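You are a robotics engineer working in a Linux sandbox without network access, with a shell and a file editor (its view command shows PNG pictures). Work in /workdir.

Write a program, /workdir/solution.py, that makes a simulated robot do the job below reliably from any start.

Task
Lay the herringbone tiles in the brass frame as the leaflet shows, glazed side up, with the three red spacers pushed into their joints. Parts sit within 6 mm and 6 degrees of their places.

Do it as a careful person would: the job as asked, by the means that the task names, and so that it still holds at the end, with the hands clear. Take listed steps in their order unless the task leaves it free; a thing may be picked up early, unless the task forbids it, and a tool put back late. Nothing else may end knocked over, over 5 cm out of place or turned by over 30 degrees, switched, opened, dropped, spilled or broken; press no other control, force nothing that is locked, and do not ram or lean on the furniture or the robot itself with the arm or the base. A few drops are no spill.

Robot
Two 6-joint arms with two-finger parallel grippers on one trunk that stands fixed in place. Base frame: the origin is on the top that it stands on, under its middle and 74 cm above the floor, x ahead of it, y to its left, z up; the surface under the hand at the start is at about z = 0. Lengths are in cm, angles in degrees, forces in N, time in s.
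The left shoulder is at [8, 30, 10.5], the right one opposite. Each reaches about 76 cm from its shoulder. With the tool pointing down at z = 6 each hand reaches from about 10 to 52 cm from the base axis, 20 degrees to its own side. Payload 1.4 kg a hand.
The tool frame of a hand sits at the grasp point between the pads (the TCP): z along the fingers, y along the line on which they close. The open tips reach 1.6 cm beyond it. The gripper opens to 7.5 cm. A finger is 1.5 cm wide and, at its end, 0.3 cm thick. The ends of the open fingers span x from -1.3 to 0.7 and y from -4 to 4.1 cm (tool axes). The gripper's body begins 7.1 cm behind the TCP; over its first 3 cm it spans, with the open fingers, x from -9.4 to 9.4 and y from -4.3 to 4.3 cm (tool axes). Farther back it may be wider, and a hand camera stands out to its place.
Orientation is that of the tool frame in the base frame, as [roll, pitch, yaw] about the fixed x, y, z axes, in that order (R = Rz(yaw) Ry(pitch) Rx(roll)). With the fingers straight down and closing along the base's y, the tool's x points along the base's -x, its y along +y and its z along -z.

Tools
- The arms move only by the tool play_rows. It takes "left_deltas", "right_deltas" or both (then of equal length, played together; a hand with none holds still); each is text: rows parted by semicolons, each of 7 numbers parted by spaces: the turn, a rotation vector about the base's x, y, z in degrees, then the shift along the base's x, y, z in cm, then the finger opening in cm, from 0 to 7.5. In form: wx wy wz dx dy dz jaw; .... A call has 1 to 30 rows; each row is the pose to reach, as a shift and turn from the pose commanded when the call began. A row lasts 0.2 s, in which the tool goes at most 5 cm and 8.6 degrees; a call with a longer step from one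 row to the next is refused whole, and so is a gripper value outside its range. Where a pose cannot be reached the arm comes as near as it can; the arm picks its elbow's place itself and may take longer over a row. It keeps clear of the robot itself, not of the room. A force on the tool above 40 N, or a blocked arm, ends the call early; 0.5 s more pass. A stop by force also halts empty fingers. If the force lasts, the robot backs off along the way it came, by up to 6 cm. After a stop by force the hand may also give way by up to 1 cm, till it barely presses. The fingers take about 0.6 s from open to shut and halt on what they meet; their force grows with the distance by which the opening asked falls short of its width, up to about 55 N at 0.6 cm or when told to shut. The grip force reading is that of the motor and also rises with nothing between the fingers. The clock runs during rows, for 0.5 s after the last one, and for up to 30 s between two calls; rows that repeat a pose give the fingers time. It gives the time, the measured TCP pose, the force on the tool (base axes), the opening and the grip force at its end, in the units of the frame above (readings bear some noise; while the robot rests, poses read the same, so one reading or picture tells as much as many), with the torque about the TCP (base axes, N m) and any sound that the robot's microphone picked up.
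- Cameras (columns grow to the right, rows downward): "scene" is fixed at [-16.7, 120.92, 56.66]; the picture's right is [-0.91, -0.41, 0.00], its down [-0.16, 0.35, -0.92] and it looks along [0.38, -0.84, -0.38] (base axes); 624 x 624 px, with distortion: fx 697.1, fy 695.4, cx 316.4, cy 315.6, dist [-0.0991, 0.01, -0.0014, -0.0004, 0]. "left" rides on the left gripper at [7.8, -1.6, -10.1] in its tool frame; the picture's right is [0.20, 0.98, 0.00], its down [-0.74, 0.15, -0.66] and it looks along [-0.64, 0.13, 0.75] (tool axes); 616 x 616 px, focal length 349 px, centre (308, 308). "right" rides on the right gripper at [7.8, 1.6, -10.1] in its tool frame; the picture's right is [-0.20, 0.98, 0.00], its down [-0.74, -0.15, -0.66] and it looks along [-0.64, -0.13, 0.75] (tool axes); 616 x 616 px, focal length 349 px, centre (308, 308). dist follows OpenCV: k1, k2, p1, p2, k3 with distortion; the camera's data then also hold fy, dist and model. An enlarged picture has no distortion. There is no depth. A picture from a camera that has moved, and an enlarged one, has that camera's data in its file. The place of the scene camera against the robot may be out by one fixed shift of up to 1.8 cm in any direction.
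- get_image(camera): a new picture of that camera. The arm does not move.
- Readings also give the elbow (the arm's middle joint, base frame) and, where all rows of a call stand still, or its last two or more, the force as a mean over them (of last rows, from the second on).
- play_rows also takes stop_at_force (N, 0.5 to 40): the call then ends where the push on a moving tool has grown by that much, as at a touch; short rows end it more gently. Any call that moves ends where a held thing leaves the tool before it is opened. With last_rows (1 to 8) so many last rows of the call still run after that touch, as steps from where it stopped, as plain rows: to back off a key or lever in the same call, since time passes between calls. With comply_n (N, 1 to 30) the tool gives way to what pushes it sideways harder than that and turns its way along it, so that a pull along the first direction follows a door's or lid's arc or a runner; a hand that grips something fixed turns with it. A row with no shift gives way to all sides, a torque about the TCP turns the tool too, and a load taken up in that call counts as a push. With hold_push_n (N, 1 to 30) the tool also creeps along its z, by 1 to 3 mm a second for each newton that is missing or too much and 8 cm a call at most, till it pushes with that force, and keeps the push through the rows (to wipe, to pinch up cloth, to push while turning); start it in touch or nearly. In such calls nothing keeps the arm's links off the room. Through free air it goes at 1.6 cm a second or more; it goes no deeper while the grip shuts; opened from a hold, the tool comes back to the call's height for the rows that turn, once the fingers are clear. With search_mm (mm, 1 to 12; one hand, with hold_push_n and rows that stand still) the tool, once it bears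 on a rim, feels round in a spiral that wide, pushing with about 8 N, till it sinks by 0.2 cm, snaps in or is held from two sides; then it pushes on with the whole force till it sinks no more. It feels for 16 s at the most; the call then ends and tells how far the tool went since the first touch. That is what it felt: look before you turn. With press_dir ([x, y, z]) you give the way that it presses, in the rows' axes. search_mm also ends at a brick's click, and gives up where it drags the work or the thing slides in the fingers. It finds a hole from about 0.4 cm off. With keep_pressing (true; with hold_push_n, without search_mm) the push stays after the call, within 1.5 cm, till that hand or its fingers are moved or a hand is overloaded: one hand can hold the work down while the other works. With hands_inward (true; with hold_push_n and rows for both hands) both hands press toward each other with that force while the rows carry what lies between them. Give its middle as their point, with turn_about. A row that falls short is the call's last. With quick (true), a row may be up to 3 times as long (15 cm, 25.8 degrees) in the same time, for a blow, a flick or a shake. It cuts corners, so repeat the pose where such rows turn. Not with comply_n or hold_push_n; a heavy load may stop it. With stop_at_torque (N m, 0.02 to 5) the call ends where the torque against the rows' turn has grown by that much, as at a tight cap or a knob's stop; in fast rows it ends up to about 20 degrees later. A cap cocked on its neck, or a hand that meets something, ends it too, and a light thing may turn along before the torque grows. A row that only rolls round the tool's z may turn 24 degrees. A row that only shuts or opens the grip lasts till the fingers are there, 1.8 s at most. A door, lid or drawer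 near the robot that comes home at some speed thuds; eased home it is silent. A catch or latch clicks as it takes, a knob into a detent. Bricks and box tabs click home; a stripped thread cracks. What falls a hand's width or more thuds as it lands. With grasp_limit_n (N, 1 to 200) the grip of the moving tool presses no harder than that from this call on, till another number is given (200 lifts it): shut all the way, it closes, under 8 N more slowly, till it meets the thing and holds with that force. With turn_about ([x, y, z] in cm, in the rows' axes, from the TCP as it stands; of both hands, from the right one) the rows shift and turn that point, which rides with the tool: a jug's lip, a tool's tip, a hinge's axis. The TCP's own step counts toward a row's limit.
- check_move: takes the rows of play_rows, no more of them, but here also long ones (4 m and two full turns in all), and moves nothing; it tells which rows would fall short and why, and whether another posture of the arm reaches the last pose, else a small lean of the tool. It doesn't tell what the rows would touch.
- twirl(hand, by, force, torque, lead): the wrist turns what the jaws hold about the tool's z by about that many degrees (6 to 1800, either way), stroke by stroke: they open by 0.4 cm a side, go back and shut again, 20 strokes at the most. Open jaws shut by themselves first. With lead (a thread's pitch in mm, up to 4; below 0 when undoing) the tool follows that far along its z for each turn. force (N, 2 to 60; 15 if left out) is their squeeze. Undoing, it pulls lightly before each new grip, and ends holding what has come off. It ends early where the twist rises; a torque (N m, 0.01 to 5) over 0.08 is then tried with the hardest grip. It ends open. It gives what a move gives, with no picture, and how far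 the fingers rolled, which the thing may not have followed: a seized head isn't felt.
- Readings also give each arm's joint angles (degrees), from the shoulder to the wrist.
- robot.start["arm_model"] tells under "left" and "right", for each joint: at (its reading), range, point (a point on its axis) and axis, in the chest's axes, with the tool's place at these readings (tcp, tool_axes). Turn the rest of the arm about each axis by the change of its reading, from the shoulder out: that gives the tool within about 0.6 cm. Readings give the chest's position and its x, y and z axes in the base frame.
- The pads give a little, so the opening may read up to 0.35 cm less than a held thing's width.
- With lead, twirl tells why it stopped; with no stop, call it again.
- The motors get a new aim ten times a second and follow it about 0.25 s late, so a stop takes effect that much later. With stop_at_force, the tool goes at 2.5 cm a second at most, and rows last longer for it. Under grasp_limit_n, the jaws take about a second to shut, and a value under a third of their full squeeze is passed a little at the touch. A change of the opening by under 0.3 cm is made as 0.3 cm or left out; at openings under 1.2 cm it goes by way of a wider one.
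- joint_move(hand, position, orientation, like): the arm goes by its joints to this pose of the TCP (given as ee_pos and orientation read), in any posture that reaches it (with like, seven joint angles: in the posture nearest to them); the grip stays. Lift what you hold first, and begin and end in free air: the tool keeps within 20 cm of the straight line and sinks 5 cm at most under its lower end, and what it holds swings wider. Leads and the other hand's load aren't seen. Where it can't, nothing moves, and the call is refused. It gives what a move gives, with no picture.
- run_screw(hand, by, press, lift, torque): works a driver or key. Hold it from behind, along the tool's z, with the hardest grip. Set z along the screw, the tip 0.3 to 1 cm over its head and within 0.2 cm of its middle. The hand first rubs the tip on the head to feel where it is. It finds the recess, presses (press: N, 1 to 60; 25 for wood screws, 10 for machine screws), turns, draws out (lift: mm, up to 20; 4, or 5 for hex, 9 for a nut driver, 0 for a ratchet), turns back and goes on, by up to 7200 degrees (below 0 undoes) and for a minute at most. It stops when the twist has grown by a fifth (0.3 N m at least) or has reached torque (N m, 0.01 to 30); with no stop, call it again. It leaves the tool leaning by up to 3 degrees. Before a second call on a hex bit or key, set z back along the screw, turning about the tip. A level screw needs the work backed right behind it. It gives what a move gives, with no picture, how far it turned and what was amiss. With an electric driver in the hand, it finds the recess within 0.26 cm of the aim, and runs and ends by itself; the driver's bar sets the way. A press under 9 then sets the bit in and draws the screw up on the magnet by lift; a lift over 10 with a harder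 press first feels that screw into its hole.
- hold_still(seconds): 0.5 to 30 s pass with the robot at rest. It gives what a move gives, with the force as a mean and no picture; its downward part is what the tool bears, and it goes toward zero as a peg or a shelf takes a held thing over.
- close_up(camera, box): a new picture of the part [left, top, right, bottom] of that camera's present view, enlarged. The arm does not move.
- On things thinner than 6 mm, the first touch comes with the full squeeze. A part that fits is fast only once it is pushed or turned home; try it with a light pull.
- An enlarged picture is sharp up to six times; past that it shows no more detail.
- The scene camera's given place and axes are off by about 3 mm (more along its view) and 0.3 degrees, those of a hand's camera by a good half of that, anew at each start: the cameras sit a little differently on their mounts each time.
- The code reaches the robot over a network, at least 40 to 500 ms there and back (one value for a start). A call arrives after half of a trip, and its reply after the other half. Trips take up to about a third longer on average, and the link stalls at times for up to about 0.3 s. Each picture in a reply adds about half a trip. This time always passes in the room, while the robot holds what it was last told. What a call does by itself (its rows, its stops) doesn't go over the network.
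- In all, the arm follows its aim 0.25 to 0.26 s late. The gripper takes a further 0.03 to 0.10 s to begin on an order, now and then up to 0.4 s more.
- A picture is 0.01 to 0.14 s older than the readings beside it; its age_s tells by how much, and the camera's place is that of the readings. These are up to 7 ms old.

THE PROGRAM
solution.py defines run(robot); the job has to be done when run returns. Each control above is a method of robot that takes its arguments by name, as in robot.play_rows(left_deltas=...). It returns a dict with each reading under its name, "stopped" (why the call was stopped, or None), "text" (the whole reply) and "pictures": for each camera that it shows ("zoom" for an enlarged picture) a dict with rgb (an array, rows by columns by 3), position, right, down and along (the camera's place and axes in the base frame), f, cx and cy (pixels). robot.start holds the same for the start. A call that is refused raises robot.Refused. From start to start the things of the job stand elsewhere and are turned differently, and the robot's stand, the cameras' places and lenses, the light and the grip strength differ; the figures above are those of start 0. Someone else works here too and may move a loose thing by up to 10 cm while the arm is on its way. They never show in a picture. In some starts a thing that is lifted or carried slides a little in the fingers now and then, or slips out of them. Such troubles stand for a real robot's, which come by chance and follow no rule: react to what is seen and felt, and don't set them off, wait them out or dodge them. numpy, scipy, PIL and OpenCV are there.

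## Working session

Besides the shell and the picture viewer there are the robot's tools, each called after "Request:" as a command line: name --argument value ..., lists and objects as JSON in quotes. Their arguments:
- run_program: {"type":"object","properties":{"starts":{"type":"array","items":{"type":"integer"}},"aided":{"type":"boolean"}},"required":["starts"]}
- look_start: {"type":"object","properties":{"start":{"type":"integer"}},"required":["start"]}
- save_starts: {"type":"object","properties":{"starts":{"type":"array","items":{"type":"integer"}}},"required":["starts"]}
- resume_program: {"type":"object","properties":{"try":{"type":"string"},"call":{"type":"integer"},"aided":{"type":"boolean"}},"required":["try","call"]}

Start 0 reads:
time_s: 0.0
left_ee_pos: [39.73, 29.67, 11.4]
left_orientation: [-179.7, -1.2, 179.9]
left_wrist_force: [-0.6, 0.1, 0.4]
left_wrist_torque: [0.0, 0.03, 0.03]
left_finger_gap: 7.5
left_finger_force: 0.0
left_joint angles: [0.4, 25.7, 0.0, 75.7, 79.8, 89.7, 0.3]
left_elbow: [19.48, 29.91, 34.3]
right_ee_pos: [39.78, -29.68, 12.07]
right_orientation: [179.9, -1.5, -179.9]
right_wrist_force: [0.2, 1.1, -0.3]
right_wrist_torque: [-0.05, -0.01, 0.02]
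right_finger_gap: 7.5
right_finger_force: 0.0
right_joint angles: [0.4, 26.2, 0.0, 73.4, 81.9, 89.9, 0.3]
right_elbow: [19.69, -29.9, 34.22]
chest position: [-0.03, 0.01, 10.49]
chest axes: [[1.0, 0.0, 0.0], [0.0, 1.0, 0.0], [0.0, 0.0, 1.0]]
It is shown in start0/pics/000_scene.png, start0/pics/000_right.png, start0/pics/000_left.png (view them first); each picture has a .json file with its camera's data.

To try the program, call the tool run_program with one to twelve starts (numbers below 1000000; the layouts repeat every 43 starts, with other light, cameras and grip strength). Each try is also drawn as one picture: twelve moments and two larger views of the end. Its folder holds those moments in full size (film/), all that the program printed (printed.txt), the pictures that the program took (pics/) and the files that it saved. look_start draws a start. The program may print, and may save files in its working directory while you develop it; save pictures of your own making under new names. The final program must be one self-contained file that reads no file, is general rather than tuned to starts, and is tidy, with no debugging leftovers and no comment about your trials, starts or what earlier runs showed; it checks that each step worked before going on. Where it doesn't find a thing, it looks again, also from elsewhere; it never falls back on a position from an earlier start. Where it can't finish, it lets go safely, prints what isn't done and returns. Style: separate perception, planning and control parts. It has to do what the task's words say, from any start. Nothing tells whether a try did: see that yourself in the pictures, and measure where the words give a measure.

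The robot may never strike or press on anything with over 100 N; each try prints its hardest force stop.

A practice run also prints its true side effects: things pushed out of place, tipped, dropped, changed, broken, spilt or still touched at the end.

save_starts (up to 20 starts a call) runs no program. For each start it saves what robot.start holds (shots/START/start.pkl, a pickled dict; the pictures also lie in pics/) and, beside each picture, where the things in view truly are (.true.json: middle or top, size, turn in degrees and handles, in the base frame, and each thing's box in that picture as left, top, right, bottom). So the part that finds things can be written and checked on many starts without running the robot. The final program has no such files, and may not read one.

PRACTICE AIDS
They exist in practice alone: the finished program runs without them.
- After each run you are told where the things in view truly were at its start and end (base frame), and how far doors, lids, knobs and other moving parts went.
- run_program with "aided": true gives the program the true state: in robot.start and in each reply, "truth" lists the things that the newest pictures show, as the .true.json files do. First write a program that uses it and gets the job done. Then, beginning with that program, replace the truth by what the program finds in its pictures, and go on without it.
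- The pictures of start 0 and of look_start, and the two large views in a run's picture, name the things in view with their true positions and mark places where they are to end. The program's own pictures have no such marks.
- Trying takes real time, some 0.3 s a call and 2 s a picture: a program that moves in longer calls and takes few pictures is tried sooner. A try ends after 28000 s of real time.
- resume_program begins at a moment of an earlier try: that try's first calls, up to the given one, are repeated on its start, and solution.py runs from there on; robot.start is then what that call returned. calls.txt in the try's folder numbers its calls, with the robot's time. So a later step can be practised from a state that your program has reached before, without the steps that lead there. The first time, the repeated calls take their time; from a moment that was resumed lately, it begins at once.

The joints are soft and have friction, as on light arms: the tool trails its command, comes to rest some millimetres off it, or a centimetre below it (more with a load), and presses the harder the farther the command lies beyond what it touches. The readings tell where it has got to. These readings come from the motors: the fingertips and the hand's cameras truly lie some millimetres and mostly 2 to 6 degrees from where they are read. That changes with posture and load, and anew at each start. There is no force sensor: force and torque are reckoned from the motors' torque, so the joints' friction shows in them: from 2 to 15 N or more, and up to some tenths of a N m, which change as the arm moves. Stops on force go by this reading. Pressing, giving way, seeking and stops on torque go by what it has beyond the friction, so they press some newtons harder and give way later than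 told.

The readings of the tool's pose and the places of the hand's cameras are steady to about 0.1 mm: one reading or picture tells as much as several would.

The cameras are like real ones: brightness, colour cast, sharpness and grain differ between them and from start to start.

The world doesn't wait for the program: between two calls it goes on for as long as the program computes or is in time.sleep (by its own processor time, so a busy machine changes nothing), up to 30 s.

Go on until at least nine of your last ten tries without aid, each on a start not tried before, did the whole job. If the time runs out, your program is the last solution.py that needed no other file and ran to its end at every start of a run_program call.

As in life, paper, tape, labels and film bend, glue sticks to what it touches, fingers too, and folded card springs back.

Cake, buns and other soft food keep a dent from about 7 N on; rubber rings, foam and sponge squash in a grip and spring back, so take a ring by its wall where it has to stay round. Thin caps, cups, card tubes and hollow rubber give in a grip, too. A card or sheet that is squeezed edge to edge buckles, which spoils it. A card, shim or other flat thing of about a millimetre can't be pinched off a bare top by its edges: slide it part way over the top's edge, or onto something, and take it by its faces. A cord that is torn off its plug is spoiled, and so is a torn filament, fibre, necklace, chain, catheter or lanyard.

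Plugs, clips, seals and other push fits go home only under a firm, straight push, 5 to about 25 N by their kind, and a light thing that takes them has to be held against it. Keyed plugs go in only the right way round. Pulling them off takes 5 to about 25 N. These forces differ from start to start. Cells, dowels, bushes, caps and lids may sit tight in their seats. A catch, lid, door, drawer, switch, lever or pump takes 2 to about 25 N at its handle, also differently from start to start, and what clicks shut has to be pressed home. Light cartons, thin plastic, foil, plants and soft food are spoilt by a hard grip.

```bash
cd /workdir; ls -laR . | head -50; cat start0/pics/*.json; nproc; free -g; python3 -c "import cv2, scipy, numpy; print(cv2.__version__, scipy.__version__, numpy.__version__)"; python3 --version
```

```text
.:
total 16
drwxr-xr-x  4 agent agent 4096 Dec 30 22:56 .
drwxr-xr-x 22 root  root  4096 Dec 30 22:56 ..
drwxr-xr-x  2 agent agent 4096 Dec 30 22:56 pics
drwxr-xr-x  3 agent agent 4096 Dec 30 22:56 start0

./pics:
total 8
drwxr-xr-x 2 agent agent 4096 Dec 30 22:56 .
drwxr-xr-x 4 agent agent 4096 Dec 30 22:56 ..

./start0:
total 12
drwxr-xr-x 3 agent agent 4096 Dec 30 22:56 .
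drwxr-xr-x 4 agent agent 4096 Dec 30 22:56 ..
drwxr-xr-x 2 agent agent 4096 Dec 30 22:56 pics

./start0/pics:
total 1492
drwxr-xr-x 2 agent agent   4096 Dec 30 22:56 .
drwxr-xr-x 3 agent agent   4096 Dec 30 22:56 ..
-rw-r--r-- 1 agent agent    195 Jan  1  1970 000_left.json
-rw-r--r-- 1 agent agent 431754 Jan  1  1970 000_left.png
-rw-r--r-- 1 agent agent    197 Jan  1  1970 000_right.json
-rw-r--r-- 1 agent agent 461535 Jan  1  1970 000_right.png
-rw-r--r-- 1 agent agent    273 Jan  1  1970 000_scene.json
-rw-r--r-- 1 agent agent 609620 Jan  1  1970 000_scene.png
{"position": [32.27, 28.07, 21.63], "right": [-0.2033, 0.9791, 0.0008], "down": [0.7519, 0.1556, 0.6407], "along": [0.6272, 0.1308, -0.7679], "f": 348.6, "cx": 308.0, "cy": 308.0, "age_s": 0.037}{"position": [32.23, -28.21, 22.36], "right": [0.1995, 0.9799, -0.0021], "down": [0.756, -0.1525, 0.6366], "along": [0.6235, -0.1286, -0.7712], "f": 348.6, "cx": 308.0, "cy": 308.0, "age_s": 0.021}{"position": [-16.7, 120.92, 56.66], "right": [-0.9113, -0.4119, 0.0], "down": [-0.1582, 0.35, -0.9233], "along": [0.3803, -0.8413, -0.3841], "f": 697.1, "cx": 316.4, "cy": 315.6, "fy": 695.4, "dist": [-0.0991, 0.01, -0.0014, -0.0004, 0], "model": "radial", "age_s": 0.117}2
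               total        used        free      shared  buff/cache   available
Mem:               3           0           3           0           0           3
Swap:              0           0           0
4.12.0 1.16.1 2.3.5
Python 3.13.15
```

View /workdir/start0/pics/000_scene.png

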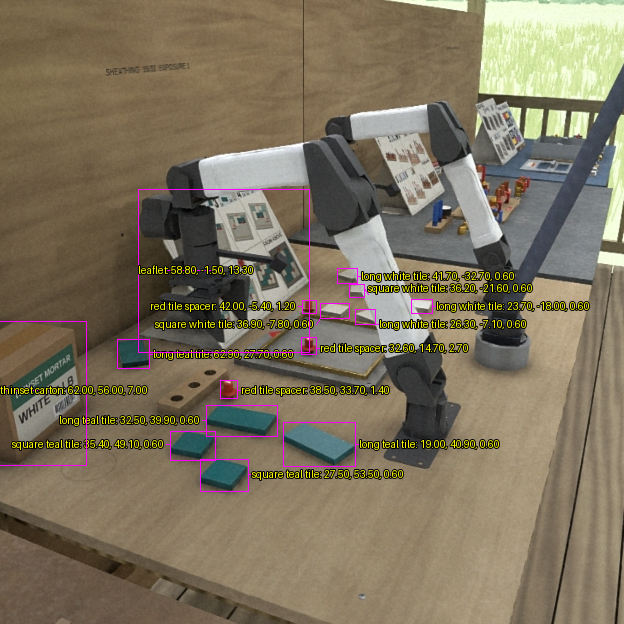

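View /workdir/start0/pics/000_right.png

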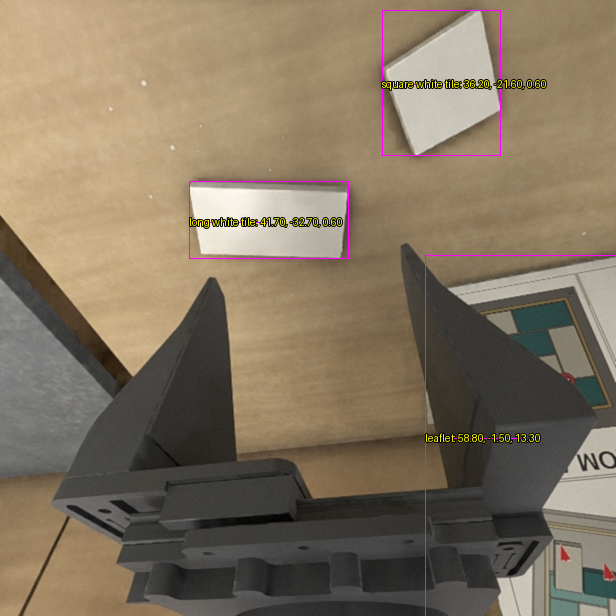

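View /workdir/start0/pics/000_left.png

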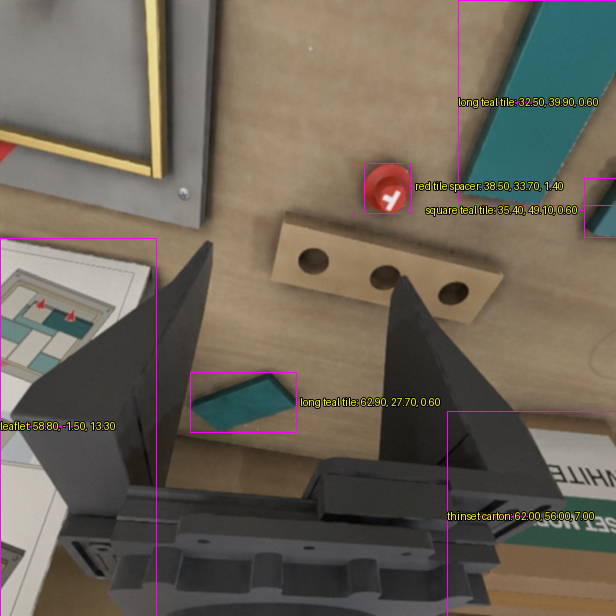

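Request:
save_starts --starts '[0,1,2,3,4,5,6,7,8,9,10,11,12,13,14,15,16,17,18,19]'

```text
shots/0: start.pkl, pics/000_scene.true.json, pics/000_right.true.json, pics/000_left.true.json
shots/1: start.pkl, pics/000_scene.true.json, pics/000_right.true.json, pics/000_left.true.json
shots/2: start.pkl, pics/000_scene.true.json, pics/000_right.true.json, pics/000_left.true.json
shots/3: start.pkl, pics/000_scene.true.json, pics/000_right.true.json, pics/000_left.true.json
shots/4: start.pkl, pics/000_scene.true.json, pics/000_right.true.json, pics/000_left.true.json
shots/5: start.pkl, pics/000_scene.true.json, pics/000_right.true.json, pics/000_left.true.json
shots/6: start.pkl, pics/000_scene.true.json, pics/000_right.true.json, pics/000_left.true.json
shots/7: start.pkl, pics/000_scene.true.json, pics/000_right.true.json, pics/000_left.true.json
shots/8: start.pkl, pics/000_scene.true.json, pics/000_right.true.json, pics/000_left.true.json
shots/9: start.pkl, pics/000_scene.true.json, pics/000_right.true.json, pics/000_left.true.json
shots/10: start.pkl, pics/000_scene.true.json, pics/000_right.true.json, pics/000_left.true.json
shots/11: start.pkl, pics/000_scene.true.json, pics/000_right.true.json, pics/000_left.true.json
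shots/12: start.pkl, pics/000_scene.true.json, pics/000_right.true.json, pics/000_left.true.json
shots/13: start.pkl, pics/000_scene.true.json, pics/000_right.true.json, pics/000_left.true.json
shots/14: start.pkl, pics/000_scene.true.json, pics/000_right.true.json, pics/000_left.true.json
shots/15: start.pkl, pics/000_scene.true.json, pics/000_right.true.json, pics/000_left.true.json
shots/16: start.pkl, pics/000_scene.true.json, pics/000_right.true.json, pics/000_left.true.json
shots/17: start.pkl, pics/000_scene.true.json, pics/000_right.true.json, pics/000_left.true.json
shots/18: start.pkl, pics/000_scene.true.json, pics/000_right.true.json, pics/000_left.true.json
shots/19: start.pkl, pics/000_scene.true.json, pics/000_right.true.json, pics/000_left.true.json
```

Request:
look_start --start 1

```text
time_s: 0.0
left_ee_pos: [39.78, 29.71, 12.33]
left_orientation: [-179.9, -1.2, 180.0]
left_wrist_force: [-0.8, -0.5, -0.1]
left_wrist_torque: [-0.01, 0.01, -0.01]
left_finger_gap: 7.5
left_finger_force: 0.1
left_joint angles: [0.4, 25.9, 0.0, 73.3, 82.0, 89.9, 0.4]
left_elbow: [19.52, 29.9, 34.31]
right_ee_pos: [39.6, -29.72, 12.19]
right_orientation: [179.7, -2.0, -179.3]
right_wrist_force: [1.3, 0.0, 0.6]
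right_wrist_torque: [0.02, 0.02, 0.03]
right_finger_gap: 7.5
right_finger_force: 0.1
right_joint angles: [0.4, 26.3, 0.0, 73.1, 82.6, 89.7, -0.3]
right_elbow: [19.7, -29.9, 34.19]
chest position: [0.01, -0.01, 10.52]
chest axes: [[1.0, 0.0, 0.0], [0.0, 1.0, 0.0], [0.0, 0.0, 1.0]]
pictures: runs/002_start1/pics/000_scene.png, runs/002_start1/pics/000_right.png, runs/002_start1/pics/000_left.png
```

```bash
cd /workdir; ls shots/0 shots/0/pics runs/*; cat shots/0/pics/000_scene.true.json; echo; cat shots/0/pics/000_left.true.json; python3 -c "
import pickle
d=pickle.load(open('shots/0/start.pkl','rb'))
for k,v in d.items():
    if k=='pictures':
        for c,p in v.items(): print(c,{a:(b if a!='rgb' else b.shape) for a,b in p.items()})
    else: print(k,':',v)
"
```

```text
runs/002_start1:
pics

shots/0:
pics
start.pkl

shots/0/pics:
000_left.json
000_left.png
000_left.true.json
000_right.json
000_right.png
000_right.true.json
000_scene.json
000_scene.png
000_scene.true.json
{"time_s": 0.0, "things": [{"name": "long teal tile", "centre": [62.9, 27.7, 0.6], "size": [9.9, 4.8, 1.1], "yaw": 134.0, "tilt": 0, "foot_top_z": [0.0, 1.1], "box": [117, 339, 149, 368]}, {"name": "long teal tile", "centre": [32.5, 39.9, 0.6], "size": [9.9, 4.8, 1.1], "yaw": 6.0, "tilt": 0, "foot_top_z": [0.0, 1.1], "box": [206, 405, 277, 436]}, {"name": "long teal tile", "centre": [19.0, 40.9, 0.6], "size": [9.9, 4.8, 1.1], "yaw": -16.0, "tilt": 0, "foot_top_z": [0.0, 1.1], "box": [283, 422, 355, 466]}, {"name": "square teal tile", "centre": [35.4, 49.1, 0.6], "size": [4.8, 4.8, 1.1], "yaw": 7.0, "tilt": 0, "foot_top_z": [0.0, 1.1], "box": [170, 431, 215, 460]}, {"name": "square teal tile", "centre": [27.5, 53.5, 0.6], "size": [4.8, 4.8, 1.1], "yaw": -87.0, "tilt": 0, "foot_top_z": [0.0, 1.1], "box":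 [200, 459, 248, 491]}, {"name": "long white tile", "centre": [26.3, -7.1, 0.6], "size": [9.9, 4.8, 1.1], "yaw": -23.0, "tilt": 0, "foot_top_z": [0.0, 1.1], "box": [355, 309, 375, 324]}, {"name": "long white tile", "centre": [23.7, -18.0, 0.6], "size": [9.9, 4.8, 1.1], "yaw": -175.0, "tilt": 0, "foot_top_z": [0.0, 1.1], "box": [411, 299, 432, 313]}, {"name": "long white tile", "centre": [41.7, -32.7, 0.6], "size": [9.9, 4.8, 1.1], "yaw": -104.0, "tilt": 0, "foot_top_z": [0.0, 1.1], "box": [337, 268, 357, 283]}, {"name": "square white tile", "centre": [36.9, -7.8, 0.6], "size": [4.8, 4.8, 1.1], "yaw": 178.0, "tilt": 0, "foot_top_z": [0.0, 1.1], "box": [320, 303, 349, 318]}, {"name": "square white tile", "centre": [36.2, -21.6, 0.6], "size": [4.8, 4.8, 1.1], "yaw": -72.0, "tilt": 0, "foot_top_z": [0.0, 1.1], "box": [349, 284, 364, 297]}, {"name": "red tile spacer", "centre": [38.5, 33.7, 1.4], "size": [2.8, 2.8, 2.8], "yaw": 172.0, "tilt": 2, "foot_top_z": [0.0, 2.8], "box": [220, 380, 237, 398]}, {"name": "red tile spacer", "centre": [32.6, 14.7, 2.7], "size": [2.8, 2.8, 2.8], "yaw": -2.0, "tilt": 0, "foot_top_z": [1.3, 4.1], "box": [301, 337, 316, 354]}, {"name": "red tile spacer", "centre": [42.0, -5.4, 1.2], "size": [2.8, 2.8, 2.8], "yaw": 22.0, "tilt": 30, "foot_top_z": [-0.7, 3.1], "box": [302, 300, 316, 313]}, {"name": "leaflet", "centre": [58.8, -1.5, 13.3], "size": [42.0, 19.3, 26.5], "yaw": -88.0, "tilt": 0, "foot_top_z": [0.0, 26.5], "box": [138, 189, 309, 352]}, {"name": "thinset carton", "centre": [62.0, 56.0, 7.0], "size": [17.0, 11.0, 14.0], "yaw": -82.0, "tilt": 0, "foot_top_z": [0.0, 14.0], "box": [-8, 321, 86, 465]}]}
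{"time_s": 0.0, "things": [{"name": "long teal tile", "centre": [62.9, 27.7, 0.6], "size": [9.9, 4.8, 1.1], "yaw": 134.0, "tilt": 0, "foot_top_z": [0.0, 1.1], "box": [190, 372, 296, 432]}, {"name": "long teal tile", "centre": [32.5, 39.9, 0.6], "size": [9.9, 4.8, 1.1], "yaw": 6.0, "tilt": 0, "foot_top_z": [0.0, 1.1], "box": [458, 0, 616, 205]}, {"name": "long teal tile", "centre": [19.0, 40.9, 0.6], "size": [9.9, 4.8, 1.1], "yaw": -16.0, "tilt": 0, "foot_top_z": [0.0, 1.1]}, {"name": "square teal tile", "centre": [35.4, 49.1, 0.6], "size": [4.8, 4.8, 1.1], "yaw": 7.0, "tilt": 0, "foot_top_z": [0.0, 1.1], "box": [584, 178, 616, 237]}, {"name": "square teal tile", "centre": [27.5, 53.5, 0.6], "size": [4.8, 4.8, 1.1], "yaw": -87.0, "tilt": 0, "foot_top_z": [0.0, 1.1]}, {"name": "long white tile", "centre": [26.3, -7.1, 0.6], "size": [9.9, 4.8, 1.1], "yaw": -23.0, "tilt": 0, "foot_top_z": [0.0, 1.1]}, {"name": "long white tile", "centre": [23.7, -18.0, 0.6], "size": [9.9, 4.8, 1.1], "yaw": -175.0, "tilt": 0, "foot_top_z": [0.0, 1.1]}, {"name": "long white tile", "centre": [41.7, -32.7, 0.6], "size": [9.9, 4.8, 1.1], "yaw": -104.0, "tilt": 0, "foot_top_z": [0.0, 1.1]}, {"name": "square white tile", "centre": [36.9, -7.8, 0.6], "size": [4.8, 4.8, 1.1], "yaw": 178.0, "tilt": 0, "foot_top_z": [0.0, 1.1]}, {"name": "square white tile", "centre": [36.2, -21.6, 0.6], "size": [4.8, 4.8, 1.1], "yaw": -72.0, "tilt": 0, "foot_top_z": [0.0, 1.1]}, {"name": "red tile spacer", "centre": [38.5, 33.7, 1.4], "size": [2.8, 2.8, 2.8], "yaw": 172.0, "tilt": 2, "foot_top_z": [0.0, 2.8], "box": [364, 163, 411, 213]}, {"name": "red tile spacer", "centre": [32.6, 14.7, 2.7], "size": [2.8, 2.8, 2.8], "yaw": -2.0, "tilt": 0, "foot_top_z": [1.3, 4.1]}, {"name": "red tile spacer", "centre": [42.0, -5.4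, 1.2], "size": [2.8, 2.8, 2.8], "yaw": 22.0, "tilt": 30, "foot_top_z": [-0.7, 3.1]}, {"name": "leaflet", "centre": [58.8, -1.5, 13.3], "size": [42.0, 19.3, 26.5], "yaw": -88.0, "tilt": 0, "foot_top_z": [0.0, 26.5], "box": [0, 238, 156, 616]}, {"name": "thinset carton", "centre": [62.0, 56.0, 7.0], "size": [17.0, 11.0, 14.0], "yaw": -82.0, "tilt": 0, "foot_top_z": [0.0, 14.0], "box": [447, 411, 616, 616]}]}stopped : None
text : time_s: 0.0
left_ee_pos: [39.73, 29.67, 11.4]
left_orientation: [-179.7, -1.2, 179.9]
left_wrist_force: [-0.6, 0.1, 0.4]
left_wrist_torque: [0.0, 0.03, 0.03]
left_finger_gap: 7.5
left_finger_force: 0.0
left_joint angles: [0.4, 25.7, 0.0, 75.7, 79.8, 89.7, 0.3]
left_elbow: [19.48, 29.91, 34.3]
right_ee_pos: [39.78, -29.68, 12.07]
right_orientation: [179.9, -1.5, -179.9]
right_wrist_force: [0.2, 1.1, -0.3]
right_wrist_torque: [-0.05, -0.01, 0.02]
right_finger_gap: 7.5
right_finger_force: 0.0
right_joint angles: [0.4, 26.2, 0.0, 73.4, 81.9, 89.9, 0.3]
right_elbow: [19.69, -29.9, 34.22]
chest position: [-0.03, 0.01, 10.49]
chest axes: [[1.0, 0.0, 0.0], [0.0, 1.0, 0.0], [0.0, 0.0, 1.0]]
time_s : 0.0
left_ee_pos : [39.73, 29.67, 11.4]
left_orientation : [-179.7, -1.2, 179.9]
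left_wrist_force : [-0.6, 0.1, 0.4]
left_wrist_torque : [0.0, 0.03, 0.03]
left_finger_gap : 7.5
left_finger_force : 0.0
left_joint angles : [0.4, 25.7, 0.0, 75.7, 79.8, 89.7, 0.3]
left_elbow : [19.48, 29.91, 34.3]
right_ee_pos : [39.78, -29.68, 12.07]
right_orientation : [179.9, -1.5, -179.9]
right_wrist_force : [0.2, 1.1, -0.3]
right_wrist_torque : [-0.05, -0.01, 0.02]
right_finger_gap : 7.5
right_finger_force : 0.0
right_joint angles : [0.4, 26.2, 0.0, 73.4, 81.9, 89.9, 0.3]
right_elbow : [19.69, -29.9, 34.22]
chest position : [-0.03, 0.01, 10.49]
chest axes : [[1.0, 0.0, 0.0], [0.0, 1.0, 0.0], [0.0, 0.0, 1.0]]
scene {'position': array([-16.7 , 120.92,  56.66]), 'right': array([-0.9113, -0.4119,  0.    ]), 'down': array([-0.1582,  0.35  , -0.9233]), 'along': array([ 0.3803, -0.8413, -0.3841]), 'f': 697.1, 'cx': 316.4, 'cy': 315.6, 'fy': 695.4, 'dist': array([-0.0991,  0.01  , -0.0014, -0.0004,  0.    ]), 'model': 'radial', 'age_s': 0.117, 'rgb': (624, 624, 3)}
right {'position': array([ 32.23, -28.21,  22.36]), 'right': array([ 0.1995,  0.9799, -0.0021]), 'down': array([ 0.756 , -0.1525,  0.6366]), 'along': array([ 0.6235, -0.1286, -0.7712]), 'f': 348.6, 'cx': 308.0, 'cy': 308.0, 'age_s': 0.021, 'rgb': (616, 616, 3)}
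left {'position': array([32.27, 28.07, 21.63]), 'right': array([-2.033e-01,  9.791e-01,  8.000e-04]), 'down': array([0.7519, 0.1556, 0.6407]), 'along': array([ 0.6272,  0.1308, -0.7679]), 'f': 348.6, 'cx': 308.0, 'cy': 308.0, 'age_s': 0.037, 'rgb': (616, 616, 3)}
arm_model : {'left': {'at': [0.35, 25.72, 0.0, 75.69, 79.82, 89.73, 0.28], 'range': [[-148.0, 173.0], [-88.0, 118.0], [0.0, 0.0], [2.0, 175.0], [-88.0, 88.0], [2.0, 178.0], [-118.0, 118.0]], 'point': [[6.0, 30.0, -4.09], [8.0, 29.99, 0.0], [8.0, 29.99, 0.0], [19.46, 29.91, 23.79], [44.66, 29.76, 24.82], [48.45, 29.74, 17.34], [44.42, 29.75, 13.89]], 'axis': [[0.0, 0.0, -1.0], [0.0061, 1.0, 0.0], [0.0, 0.0, 0.0], [0.0061, 1.0, 0.0], [0.0061, 1.0, 0.0], [0.9998, -0.0061, -0.0215], [0.0215, 0.0046, 0.9998]], 'slides': [False, False, False, False, False, False, False], 'tcp': [39.74, 29.69, 0.89], 'tool_axes': [[-0.9998, 0.0012, 0.0215], [0.0011, 1.0, -0.0046], [-0.0215, -0.0046, -0.9998]]}, 'right': {'at': [0.44, 26.22, 0.0, 73.44, 81.89, 89.87, 0.33], 'range': [[-148.0, 173.0], [-88.0, 118.0], [0.0, 0.0], [2.0, 175.0], [-88.0, 88.0], [2.0, 178.0], [-118.0, 118.0]], 'point': [[6.0, -30.0, -4.09], [8.0, -29.98, 0.0], [8.0, -29.98, 0.0], [19.66, -29.89, 23.69], [44.82, -29.7, 25.49], [48.57, -29.67, 17.99], [44.53, -29.7, 14.57]], 'axis': [[0.0, 0.0, 1.0], [-0.0077, 1.0, 0.0], [0.0, 0.0, 0.0], [-0.0077, 1.0, 0.0], [-0.0077, 1.0, 0.0], [-0.9996, -0.0077, 0.027], [-0.027, 0.0021, -0.9996]], 'slides': [False, False, False, False, False, False, False], 'tcp': [39.77, -29.68, 1.59], 'tool_axes': [[-0.9996, -0.0018, 0.027], [-0.0018, 1.0, 0.0021], [-0.027, 0.0021, -0.9996]]}}
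```

View /workdir/runs/002_start1/pics/000_scene.png

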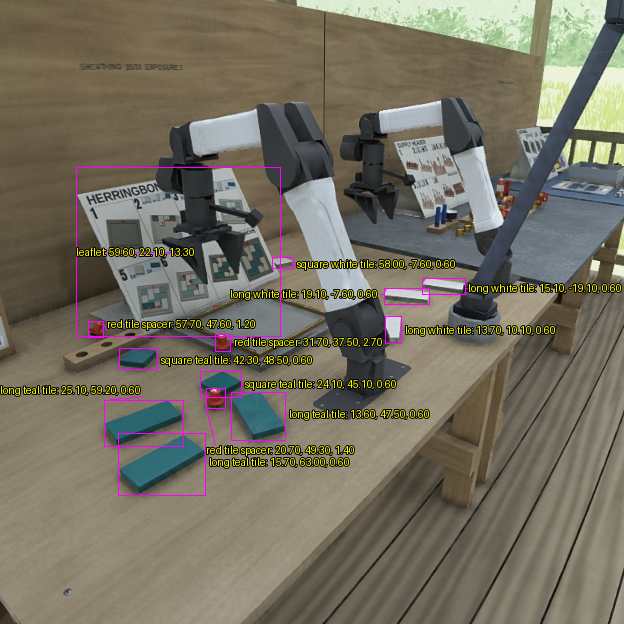

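Request:
save_starts --starts '[20,21,22,23,24,25,26,27,28,29,30,31,32,33,34,35,36,37,38,39]'

```text
shots/20: start.pkl, pics/000_scene.true.json, pics/000_right.true.json, pics/000_left.true.json
shots/21: start.pkl, pics/000_scene.true.json, pics/000_right.true.json, pics/000_left.true.json
shots/22: start.pkl, pics/000_scene.true.json, pics/000_right.true.json, pics/000_left.true.json
shots/23: start.pkl, pics/000_scene.true.json, pics/000_right.true.json, pics/000_left.true.json
shots/24: start.pkl, pics/000_scene.true.json, pics/000_right.true.json, pics/000_left.true.json
shots/25: start.pkl, pics/000_scene.true.json, pics/000_right.true.json, pics/000_left.true.json
shots/26: start.pkl, pics/000_scene.true.json, pics/000_right.true.json, pics/000_left.true.json
shots/27: start.pkl, pics/000_scene.true.json, pics/000_right.true.json, pics/000_left.true.json
shots/28: start.pkl, pics/000_scene.true.json, pics/000_right.true.json, pics/000_left.true.json
shots/29: start.pkl, pics/000_scene.true.json, pics/000_right.true.json, pics/000_left.true.json
shots/30: start.pkl, pics/000_scene.true.json, pics/000_right.true.json, pics/000_left.true.json
shots/31: start.pkl, pics/000_scene.true.json, pics/000_right.true.json, pics/000_left.true.json
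shots/32: start.pkl, pics/000_scene.true.json, pics/000_right.true.json, pics/000_left.true.json
shots/33: start.pkl, pics/000_scene.true.json, pics/000_right.true.json, pics/000_left.true.json
shots/34: start.pkl, pics/000_scene.true.json, pics/000_right.true.json, pics/000_left.true.json
shots/35: start.pkl, pics/000_scene.true.json, pics/000_right.true.json, pics/000_left.true.json
shots/36: start.pkl, pics/000_scene.true.json, pics/000_right.true.json, pics/000_left.true.json
shots/37: start.pkl, pics/000_scene.true.json, pics/000_right.true.json, pics/000_left.true.json
shots/38: start.pkl, pics/000_scene.true.json, pics/000_right.true.json, pics/000_left.true.json
shots/39: start.pkl, pics/000_scene.true.json, pics/000_right.true.json, pics/000_left.true.json
```

Request:
save_starts --starts '[40,41,42,43,44,45,86]'

```text
shots/40: start.pkl, pics/000_scene.true.json, pics/000_right.true.json, pics/000_left.true.json
shots/41: start.pkl, pics/000_scene.true.json, pics/000_right.true.json, pics/000_left.true.json
shots/42: start.pkl, pics/000_scene.true.json, pics/000_right.true.json, pics/000_left.true.json
shots/43: start.pkl, pics/000_scene.true.json, pics/000_right.true.json, pics/000_left.true.json
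shots/44: start.pkl, pics/000_scene.true.json, pics/000_right.true.json, pics/000_left.true.json
shots/45: start.pkl, pics/000_scene.true.json, pics/000_right.true.json, pics/000_left.true.json
shots/86: start.pkl, pics/000_scene.true.json, pics/000_right.true.json, pics/000_left.true.json
```

```bash
cd /workdir; mkdir -p dev; cat > dev/mont.py <<'E'
import pickle,sys,numpy as np,cv2
def load(s): return pickle.load(open(f'/workdir/shots/{s}/start.pkl','rb'))
if __name__=='__main__':
    cam=sys.argv[1]; ss=[int(x) for x in sys.argv[2].split(',')]
    ims=[]
    for s in ss:
        im=load(s)['pictures'][cam]['rgb'][:616,:616,::-1].copy()
        cv2.putText(im,str(s),(10,30),0,1,(0,0,255),2); ims.append(im)
    while len(ims)%3: ims.append(np.zeros_like(ims[0]))
    M=np.vstack([np.hstack(ims[i:i+3]) for i in range(0,len(ims),3)])
    cv2.imwrite('/workdir/dev/m.png',M)
E
python3 dev/mont.py scene 2,3,4,5,6,7
```

```text
(no output)
```

View /workdir/dev/m.png

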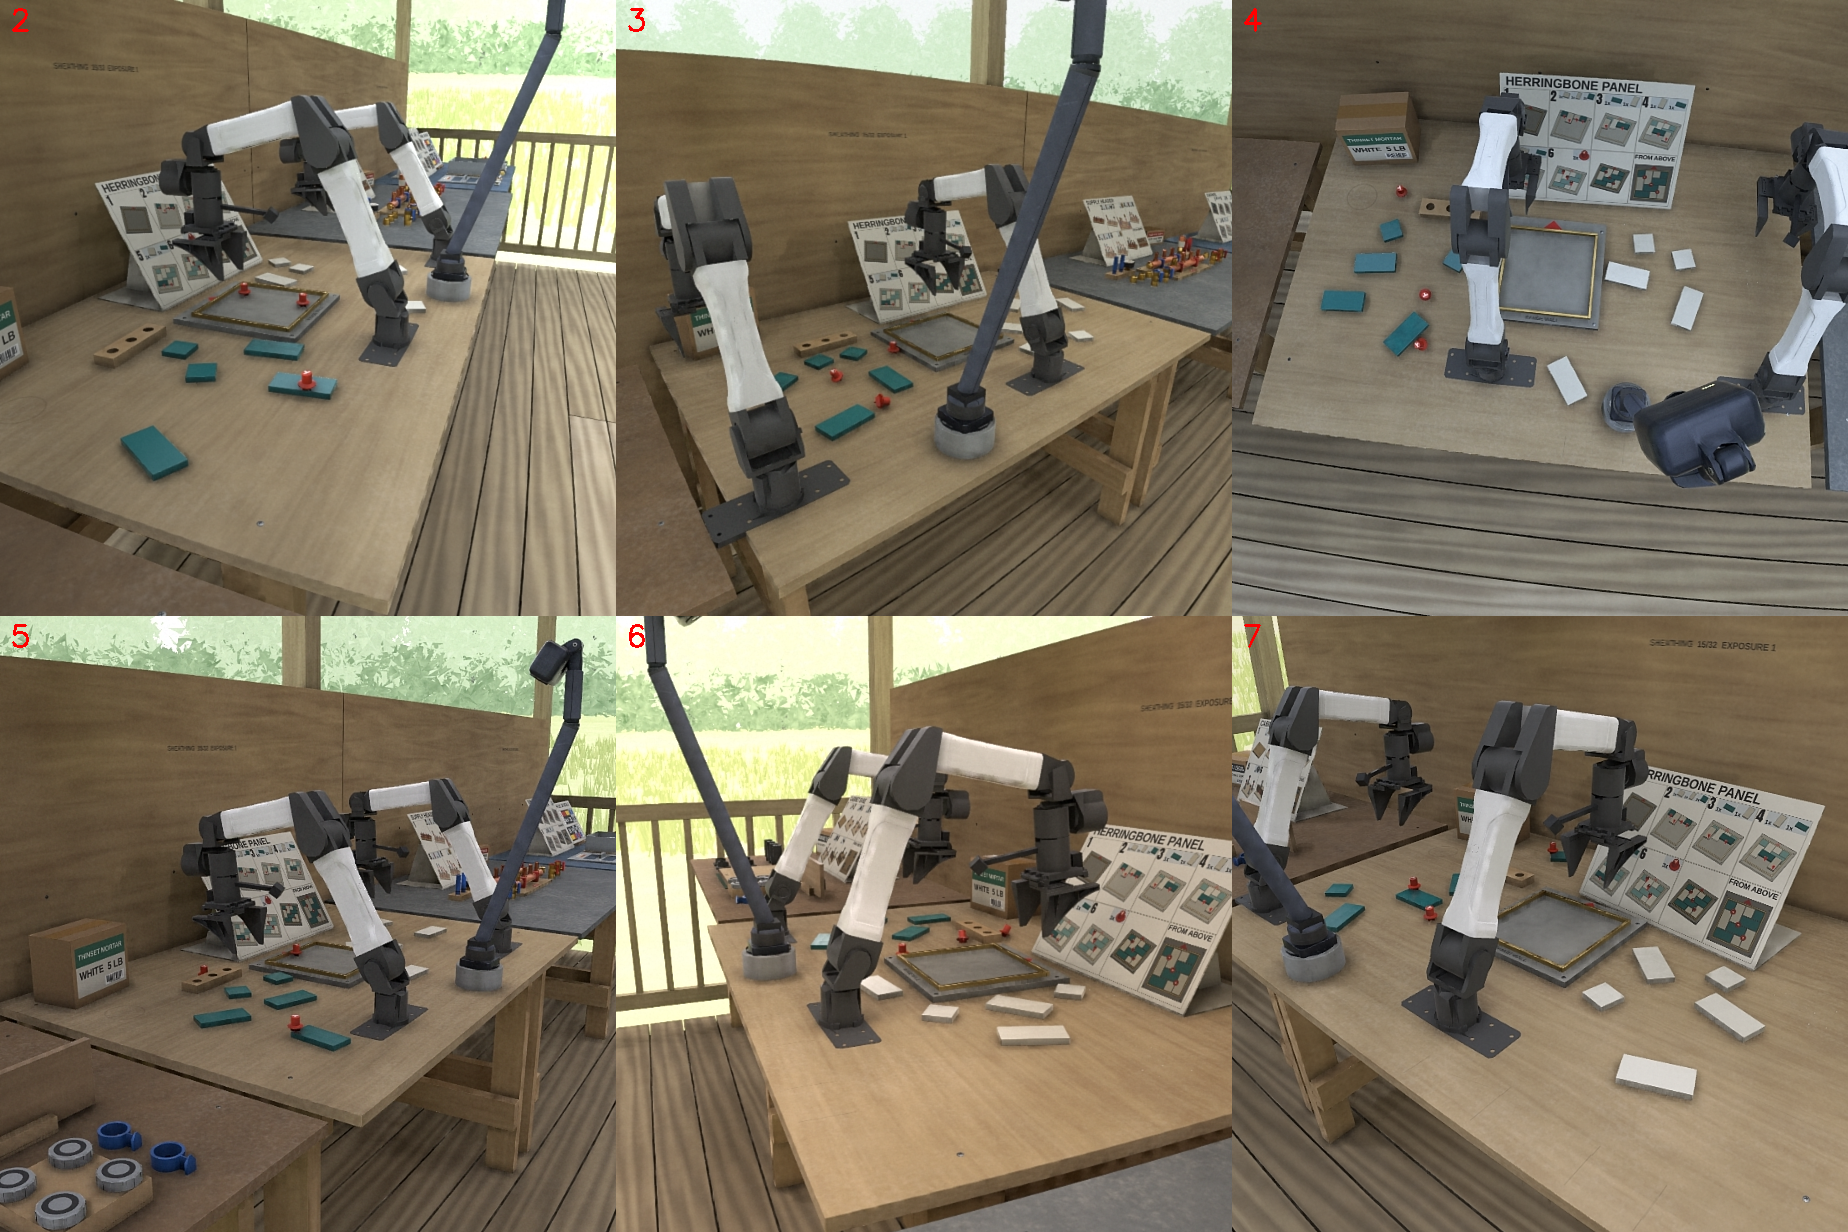

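```bash
cd /workdir; cat > dev/truth.py <<'E'
import json,glob
def things(s):
    out={}
    for f in sorted(glob.glob(f'/workdir/shots/{s}/pics/*.true.json')):
        for t in json.load(open(f))['things']:
            out[(t['name'],tuple(t['centre']))]=t
    return list(out.values())
if __name__=='__main__':
    import pickle
    names=set()
    for s in list(range(46))+[86]:
        T=things(s)
        for t in T: names.add((t['name'],tuple(t['size'])))
        lf=[t for t in T if t['name']=='leaflet']
        d=pickle.load(open(f'/workdir/shots/{s}/start.pkl','rb'))
        print(s,len(T),'leaf',[(t['centre'][:2],t['yaw']) for t in lf],'sp',[(*t['centre'],t['tilt']) for t in T if 'spacer' in t['name']], 'odd',[(t['name'],t['centre'],t['tilt']) for t in T if 'tile' in t['name'] and 'spacer' not in t['name'] and (t['tilt']>0 or t['centre'][2]>0.65)])
    print(names)
E
python3 dev/truth.py
```

```text
0 15 leaf [([58.8, -1.5], -88.0)] sp [(38.5, 33.7, 1.4, 2), (32.6, 14.7, 2.7, 0), (42.0, -5.4, 1.2, 30)] odd []
1 13 leaf [([59.6, 22.1], -87.0)] sp [(31.7, 37.5, 2.7, 0), (20.7, 49.3, 1.4, 2), (57.7, 47.6, 1.2, 30)] odd []
2 14 leaf [([63.0, 11.6], -94.0)] sp [(13.2, 53.9, 2.5, 0), (41.8, 20.6, 2.7, 0), (27.1, 22.1, 2.7, 0)] odd []
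3 15 leaf [([63.3, -39.1], -90.0)] sp [(36.2, -10.6, 1.4, 2), (32.3, 6.6, 1.2, 30), (17.7, 4.7, 1.2, 108)] odd []
4 15 leaf [([59.5, 12.9], -88.0)] sp [(48.0, 58.9, 1.4, 2), (21.1, 47.4, 1.2, 30), (9.2, 46.2, 1.2, 30)] odd []
5 14 leaf [([63.5, -6.8], -91.0)] sp [(16.6, 46.3, 2.5, 0), (53.1, 28.6, 1.4, 2), (43.7, 6.0, 2.7, 0)] odd []
6 14 leaf [([63.8, -27.9], -86.0)] sp [(27.0, 0.2, 1.4, 2), (54.6, 7.4, 1.2, 30), (43.3, 6.4, 1.2, 30)] odd []
7 16 leaf [([58.8, -41.0], -98.0)] sp [(65.8, -0.9, 2.5, 0), (24.2, -2.5, 1.4, 2), (29.9, 9.4, 2.5, 0)] odd []
8 15 leaf [([63.6, -8.8], -91.0)] sp [(57.1, 22.2, 1.4, 2), (27.5, 42.4, 1.2, 30), (39.8, 11.8, 1.2, 30)] odd []
9 14 leaf [([64.5, -0.2], -92.0)] sp [(54.7, 36.6, 1.4, 2), (28.9, 61.7, 1.2, 30), (41.3, 10.8, 2.7, 0)] odd []
10 14 leaf [] sp [(38.4, 15.2, 2.7, 0), (37.4, 55.9, 1.4, 47), (34.3, 38.9, 1.2, 30)] odd []
11 15 leaf [([63.3, -0.8], -90.0)] sp [(30.5, 39.1, 1.4, 2), (48.9, 29.1, 1.2, 30), (40.5, 8.1, 2.7, 0)] odd []
12 15 leaf [([63.1, -6.5], -87.0)] sp [(27.9, 13.5, 1.4, 2), (44.3, 26.2, 1.2, 108), (31.4, 41.9, 1.2, 30)] odd []
13 16 leaf [([65.2, -37.1], -89.0)] sp [(55.5, -1.8, 1.4, 2), (49.9, 12.6, 1.2, 108), (34.1, 12.2, 1.2, 30)] odd []
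14 15 leaf [([63.1, -8.4], -84.0)] sp [(41.2, 34.9, 1.4, 2), (48.1, 19.1, 1.4, 9), (39.1, 39.9, 1.2, 108)] odd []
15 15 leaf [([49.1, 0.3], -94.0)] sp [(40.4, 31.6, 1.4, 47), (13.2, 4.1, 2.7, 0), (24.3, 1.0, 2.7, 0)] odd []
16 14 leaf [([62.0, -31.5], -93.0)] sp [(34.2, 5.3, 2.5, 0), (40.6, -15.3, 2.7, 0), (42.7, 9.9, 1.4, 2)] odd []
17 16 leaf [([59.2, -42.1], -93.0)] sp [(26.1, 16.8, 1.4, 2), (59.0, 7.8, 1.2, 30), (36.5, -2.2, 1.2, 30)] odd []
18 14 leaf [([62.3, -15.4], -86.0)] sp [(36.7, -19.0, 2.7, 0), (40.8, -10.6, 2.7, 0)] odd []
19 15 leaf [([59.1, -6.7], -91.0)] sp [(33.3, 19.2, 1.4, 2), (41.0, 30.6, 2.5, 0), (32.9, -3.7, 2.7, 0)] odd []
20 15 leaf [([63.7, -10.7], -93.0)] sp [(28.8, 8.6, 1.7, 59), (52.8, 41.5, 1.2, 108), (37.0, 29.1, 1.2, 30)] odd []
21 15 leaf [([62.3, -27.3], -89.0)] sp [(36.4, 11.5, 1.4, 2), (58.0, 14.5, 1.2, 108), (48.6, -30.4, 1.2, 30)] odd []
22 15 leaf [([64.1, -30.1], -88.0)] sp [(37.5, 21.0, 1.4, 2), (52.5, 7.6, 1.4, 9), (34.5, -25.8, 2.7, 0)] odd []
23 15 leaf [([64.4, -11.1], -89.0)] sp [(39.7, -10.3, 2.7, 0), (24.5, 30.3, 1.4, 2), (42.7, -2.5, 2.7, 0)] odd []
24 16 leaf [([63.3, -32.0], -90.0)] sp [(51.2, -22.8, 1.2, 108), (32.3, 2.9, 1.4, 2), (37.7, -31.1, 2.7, 0)] odd []
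25 15 leaf [([61.4, -24.1], -93.0)] sp [(39.0, 27.3, 1.4, 2), (58.6, 8.1, 1.2, 30), (39.4, -0.5, 1.2, 108)] odd []
26 15 leaf [([65.1, -9.1], -88.0)] sp [(55.7, 36.0, 1.4, 2), (33.6, 13.8, 2.7, 0), (36.4, 31.6, 2.5, 0)] odd []
27 16 leaf [([61.9, -28.1], -86.0)] sp [(18.6, 4.1, 1.4, 2), (43.0, 4.2, 1.2, 30), (37.6, -17.0, 2.7, 0)] odd []
28 15 leaf [([62.4, -15.4], -83.0)] sp [(49.0, 10.3, 1.4, 2), (27.0, 9.9, 1.2, 30), (45.0, 24.3, 2.3, 30)] odd []
29 15 leaf [([61.7, -4.0], -90.0)] sp [(53.2, 36.6, 1.4, 2), (42.2, 43.1, 1.2, 30), (42.1, 20.3, 1.4, 3)] odd []
30 14 leaf [([61.0, -19.7], -88.0)] sp [(54.0, 29.6, 1.4, 2), (31.1, 23.3, 1.2, 30)] odd []
31 15 leaf [([63.5, -12.5], -88.0)] sp [(47.3, -8.6, 2.7, 0), (29.5, 30.5, 1.2, 108), (34.0, 14.8, 2.5, 0)] odd []
32 16 leaf [([63.8, -37.9], -91.0)] sp [(31.4, 20.8, 2.5, 0), (54.7, 2.0, 1.2, 108), (54.2, -3.9, 1.2, 30)] odd []
33 14 leaf [([62.3, -14.8], -85.0)] sp [(36.8, 12.4, 1.2, 30), (37.2, 24.2, 1.2, 30)] odd []
34 14 leaf [([64.6, -17.7], -91.0)] sp [(20.5, 34.6, 1.4, 2), (36.7, -2.1, 2.7, 0), (19.8, 2.4, 1.2, 108)] odd []
35 15 leaf [([63.9, -9.2], -94.0)] sp [(51.5, 33.2, 1.4, 2), (23.6, 29.7, 1.2, 30), (33.9, 28.7, 1.5, 55)] odd []
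36 11 leaf [] sp [(21.6, 63.3, 1.2, 108), (26.2, 52.1, 1.2, 30), (56.5, 63.7, 1.2, 108)] odd []
37 15 leaf [([64.0, -9.2], -88.0)] sp [(54.2, 29.6, 1.4, 2), (33.3, 13.7, 2.7, 0), (53.5, 14.6, 1.2, 108)] odd []
38 14 leaf [([61.3, -31.4], -84.0)] sp [(43.2, 19.5, 1.4, 2), (12.2, 6.9, 2.5, 0)] odd []
39 13 leaf [] sp [(47.6, 66.7, 1.4, 2), (40.6, 59.5, 2.5, 0), (36.3, 66.1, 1.2, 30)] odd []
40 15 leaf [([64.4, -7.9], -92.0)] sp [(24.2, 29.6, 1.4, 2), (27.0, 9.1, 2.7, 0), (37.8, 31.4, 1.2, 30)] odd []
41 11 leaf [] sp [(22.0, 50.5, 1.2, 108), (53.5, 62.9, 1.2, 30)] odd []
42 16 leaf [([65.3, -38.1], -91.0)] sp [(41.1, -24.7, 2.7, 0), (29.0, 2.0, 1.4, 2), (38.9, 11.3, 1.2, 30)] odd []
43 15 leaf [([58.8, -1.5], -88.0)] sp [(38.5, 33.7, 1.4, 2), (32.6, 14.7, 2.7, 0), (42.0, -5.4, 1.2, 30)] odd []
44 13 leaf [([59.6, 22.1], -87.0)] sp [(31.7, 37.5, 2.7, 0), (20.7, 49.3, 1.4, 2), (57.7, 47.6, 1.2, 30)] odd []
45 14 leaf [([63.0, 11.6], -94.0)] sp [(13.2, 53.9, 2.5, 0), (41.8, 20.6, 2.7, 0), (27.1, 22.1, 2.7, 0)] odd []
86 13 leaf [([58.8, -1.5], -88.0)] sp [(38.5, 33.7, 1.4, 2)] odd []
{('square teal tile', (4.8, 4.8, 1.1)), ('toe kick clip', (4.3, 5.9, 2.3)), ('thinset carton', (17.0, 11.0, 14.0)), ('red tile spacer', (2.8, 2.8, 2.8)), ('long teal tile', (9.9, 4.8, 1.1)), ('long white tile', (9.9, 4.8, 1.1)), ('leaflet', (42.0, 19.3, 26.5)), ('square white tile', (4.8, 4.8, 1.1))}
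```

```bash
cd /workdir; cat > solution.py <<'E'
import numpy as np, cv2, pickle
from scipy.spatial.transform import Rotation as Ro
def save(name,r,cam='zoom'):
    p=r['pictures'][cam]
    cv2.imwrite(name+'.png',p['rgb'][:,:,::-1])
    print(name,{k:(v if k!='rgb' else v.shape) for k,v in p.items()})
def run(robot):
    print([m for m in dir(robot) if not m.startswith('__')])
    print(robot.start.keys())
    r=robot.close_up(camera='scene',box=[260,60,470,270]); save('leaf_a',r); print(r['text'], r.keys())
    rows=';'.join('0 0 0 %g %g %g 7.5'%(-1*i,2.5*i,1*i) for i in range(1,11))
    r=robot.play_rows(left_deltas=rows); print(r['text'], r.keys(), r['pictures'].keys())
    r=robot.get_image(camera='scene'); print(r['text'])
    r=robot.close_up(camera='scene',box=[260,60,470,270]); save('leaf_b',r)
    r=robot.close_up(camera='scene',box=[262,65,367,170]); save('leaf_c',r)
    r=robot.close_up(camera='scene',box=[360,70,465,175]); save('leaf_d',r)
    r=robot.close_up(camera='scene',box=[262,125,367,230]); save('leaf_e',r)
    r=robot.close_up(camera='scene',box=[355,125,460,230]); save('leaf_f',r)
    r=robot.close_up(camera='scene',box=[245,205,385,345]); save('frame',r)
E
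```

```text
(no output)
```

Request:
run_program --starts '[4]' --aided true

```text
start 4: the program ran to its end; ended at 3 s after 9 calls; force stops 0; side effects: none; picture: runs/005_start4/film.png
truly, at the start (base frame, cm): long teal tile middle [11.5, 50.2, 0.6], turned 145.0 degrees; long teal tile middle [28.1, 61.1, 0.6], turned -82.0 degrees; long teal tile middle [17.6, 66.6, 0.6], turned -86.0 degrees; square teal tile middle [30.9, 41.9, 0.6], turned 157.0 degrees; square teal tile middle [37.1, 59.2, 0.6], turned -64.0 degrees; long white tile middle [31.2, 1.4, 0.6], turned -98.0 degrees; long white tile middle [4.8, 12.9, 0.6], turned 33.0 degrees; long white tile middle [24.7, -12.9, 0.6], turned -17.0 degrees; square white tile middle [40.1, -2.1, 0.6], turned 100.0 degrees; square white tile middle [36.9, -11.7, 0.6], turned -74.0 degrees; red tile spacer middle [48.0, 58.9, 1.4], turned 23.0 degrees; red tile spacer middle [21.1, 47.4, 1.2], turned -54.0 degrees; red tile spacer middle [9.2, 46.2, 1.2], turned -131.0 degrees; leaflet middle [59.5, 12.9, 13.3], turned -88.0 degrees; thinset carton middle [62.0, 66.0, 7.0], turned -82.0 degrees
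truly, at the end (base frame, cm): long teal tile middle [11.5, 50.2, 0.6], turned 145.0 degrees; long teal tile middle [28.1, 61.1, 0.6], turned -82.0 degrees; long teal tile middle [17.6, 66.6, 0.6], turned -86.0 degrees; square teal tile middle [30.9, 41.9, 0.6], turned 157.0 degrees; square teal tile middle [37.1, 59.2, 0.6], turned -64.0 degrees; long white tile middle [31.2, 1.4, 0.6], turned -98.0 degrees; long white tile middle [4.8, 12.9, 0.6], turned 33.0 degrees; long white tile middle [24.7, -12.9, 0.6], turned -17.0 degrees; square white tile middle [40.1, -2.1, 0.6], turned 100.0 degrees; square white tile middle [36.9, -11.7, 0.6], turned -74.0 degrees; red tile spacer middle [48.0, 58.9, 1.4], turned 23.0 degrees; red tile spacer middle [21.1, 47.4, 1.2], turned -54.0 degrees; red tile spacer middle [9.2, 46.2, 1.2], turned -131.0 degrees; leaflet middle [59.5, 12.9, 13.3], turned -88.0 degrees; thinset carton middle [62.0, 66.0, 7.0], turned -82.0 degrees
right_wrist_force: [0.3, 0.8, 0.1]
right_wrist_torque: [0.02, 0.0, 0.01]
right_finger_gap: 7.5
right_finger_force: 0.1
right_joint angles: [0.4, 26.4, 0.0, 73.3, 81.9, 89.7, 0.3]
right_elbow: [19.7, -29.91, 34.18]
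left joints allow a turn about the tool's z of: [100.0, -140.0]
chest position: [0.02, 0.0, 10.49]
chest axes: [[1.0, 0.0, 0.0], [0.0, 1.0, 0.0], [0.0, 0.0, 1.0]] dict_keys(['stopped', 'text', 'time_s', 'left_ee_pos', 'left_orientation', 'left_wrist_force', 'left_wrist_torque', 'left_finger_gap', 'left_finger_force', 'left_joint angles', 'left_elbow', 'left hand out of reach, approached as far as the arm can', 'right_ee_pos', 'right_orientation', 'right_wrist_force', 'right_wrist_torque', 'right_finger_gap', 'right_finger_force', 'right_joint angles', 'right_elbow', "left joints allow a turn about the tool's z of", 'chest position', 'chest axes', 'truth', 'pictures']) dict_keys([])
taken
leaf_b {'position': array([-21.05,  13.06, 111.28]), 'right': array([ 0.1082, -0.9941,  0.    ]), 'down': array([-0.9359, -0.1019, -0.3371]), 'along': array([ 0.3352,  0.0365, -0.9415]), 'f': 1482.2, 'cx': 167.8, 'cy': 754.5, 'age_s': 0.021, 'rgb': (624, 624, 3)}
leaf_c {'position': array([-21.05,  13.06, 111.28]), 'right': array([ 0.1082, -0.9941,  0.    ]), 'down': array([-0.9359, -0.1019, -0.3371]), 'along': array([ 0.3352,  0.0365, -0.9415]), 'f': 2946.6, 'cx': 322.6, 'cy': 1457.1, 'age_s': 0.041, 'rgb': (624, 624, 3)}
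leaf_d {'position': array([-21.05,  13.06, 111.28]), 'right': array([ 0.1082, -0.9941,  0.    ]), 'down': array([-0.9359, -0.1019, -0.3371]), 'along': array([ 0.3352,  0.0365, -0.9415]), 'f': 2904.8, 'cx': -239.3, 'cy': 1417.2, 'age_s': 0.028, 'rgb': (624, 624, 3)}
leaf_e {'position': array([-21.05,  13.06, 111.28]), 'right': array([ 0.1082, -0.9941,  0.    ]), 'down': array([-0.9359, -0.1019, -0.3371]), 'along': array([ 0.3352,  0.0365, -0.9415]), 'f': 3014.1, 'cx': 322.9, 'cy': 1122.3, 'age_s': 0.015, 'rgb': (624, 624, 3)}
leaf_f {'position': array([-21.05,  13.06, 111.28]), 'right': array([ 0.1082, -0.9941,  0.    ]), 'down': array([-0.9359, -0.1019, -0.3371]), 'along': array([ 0.3352,  0.0365, -0.9415]), 'f': 2977.6, 'cx': -219.1, 'cy': 1116.7, 'age_s': 0.035, 'rgb': (624, 624, 3)}
frame {'position': array([-21.05,  13.06, 111.28]), 'right': array([ 0.1082, -0.9941,  0.    ]), 'down': array([-0.9359, -0.1019, -0.3371]), 'along': array([ 0.3352,  0.0365, -0.9415]), 'f': 2299.2, 'cx': 317.9, 'cy': 493.0, 'age_s': 0.046, 'rgb': (624, 624, 3)}
```

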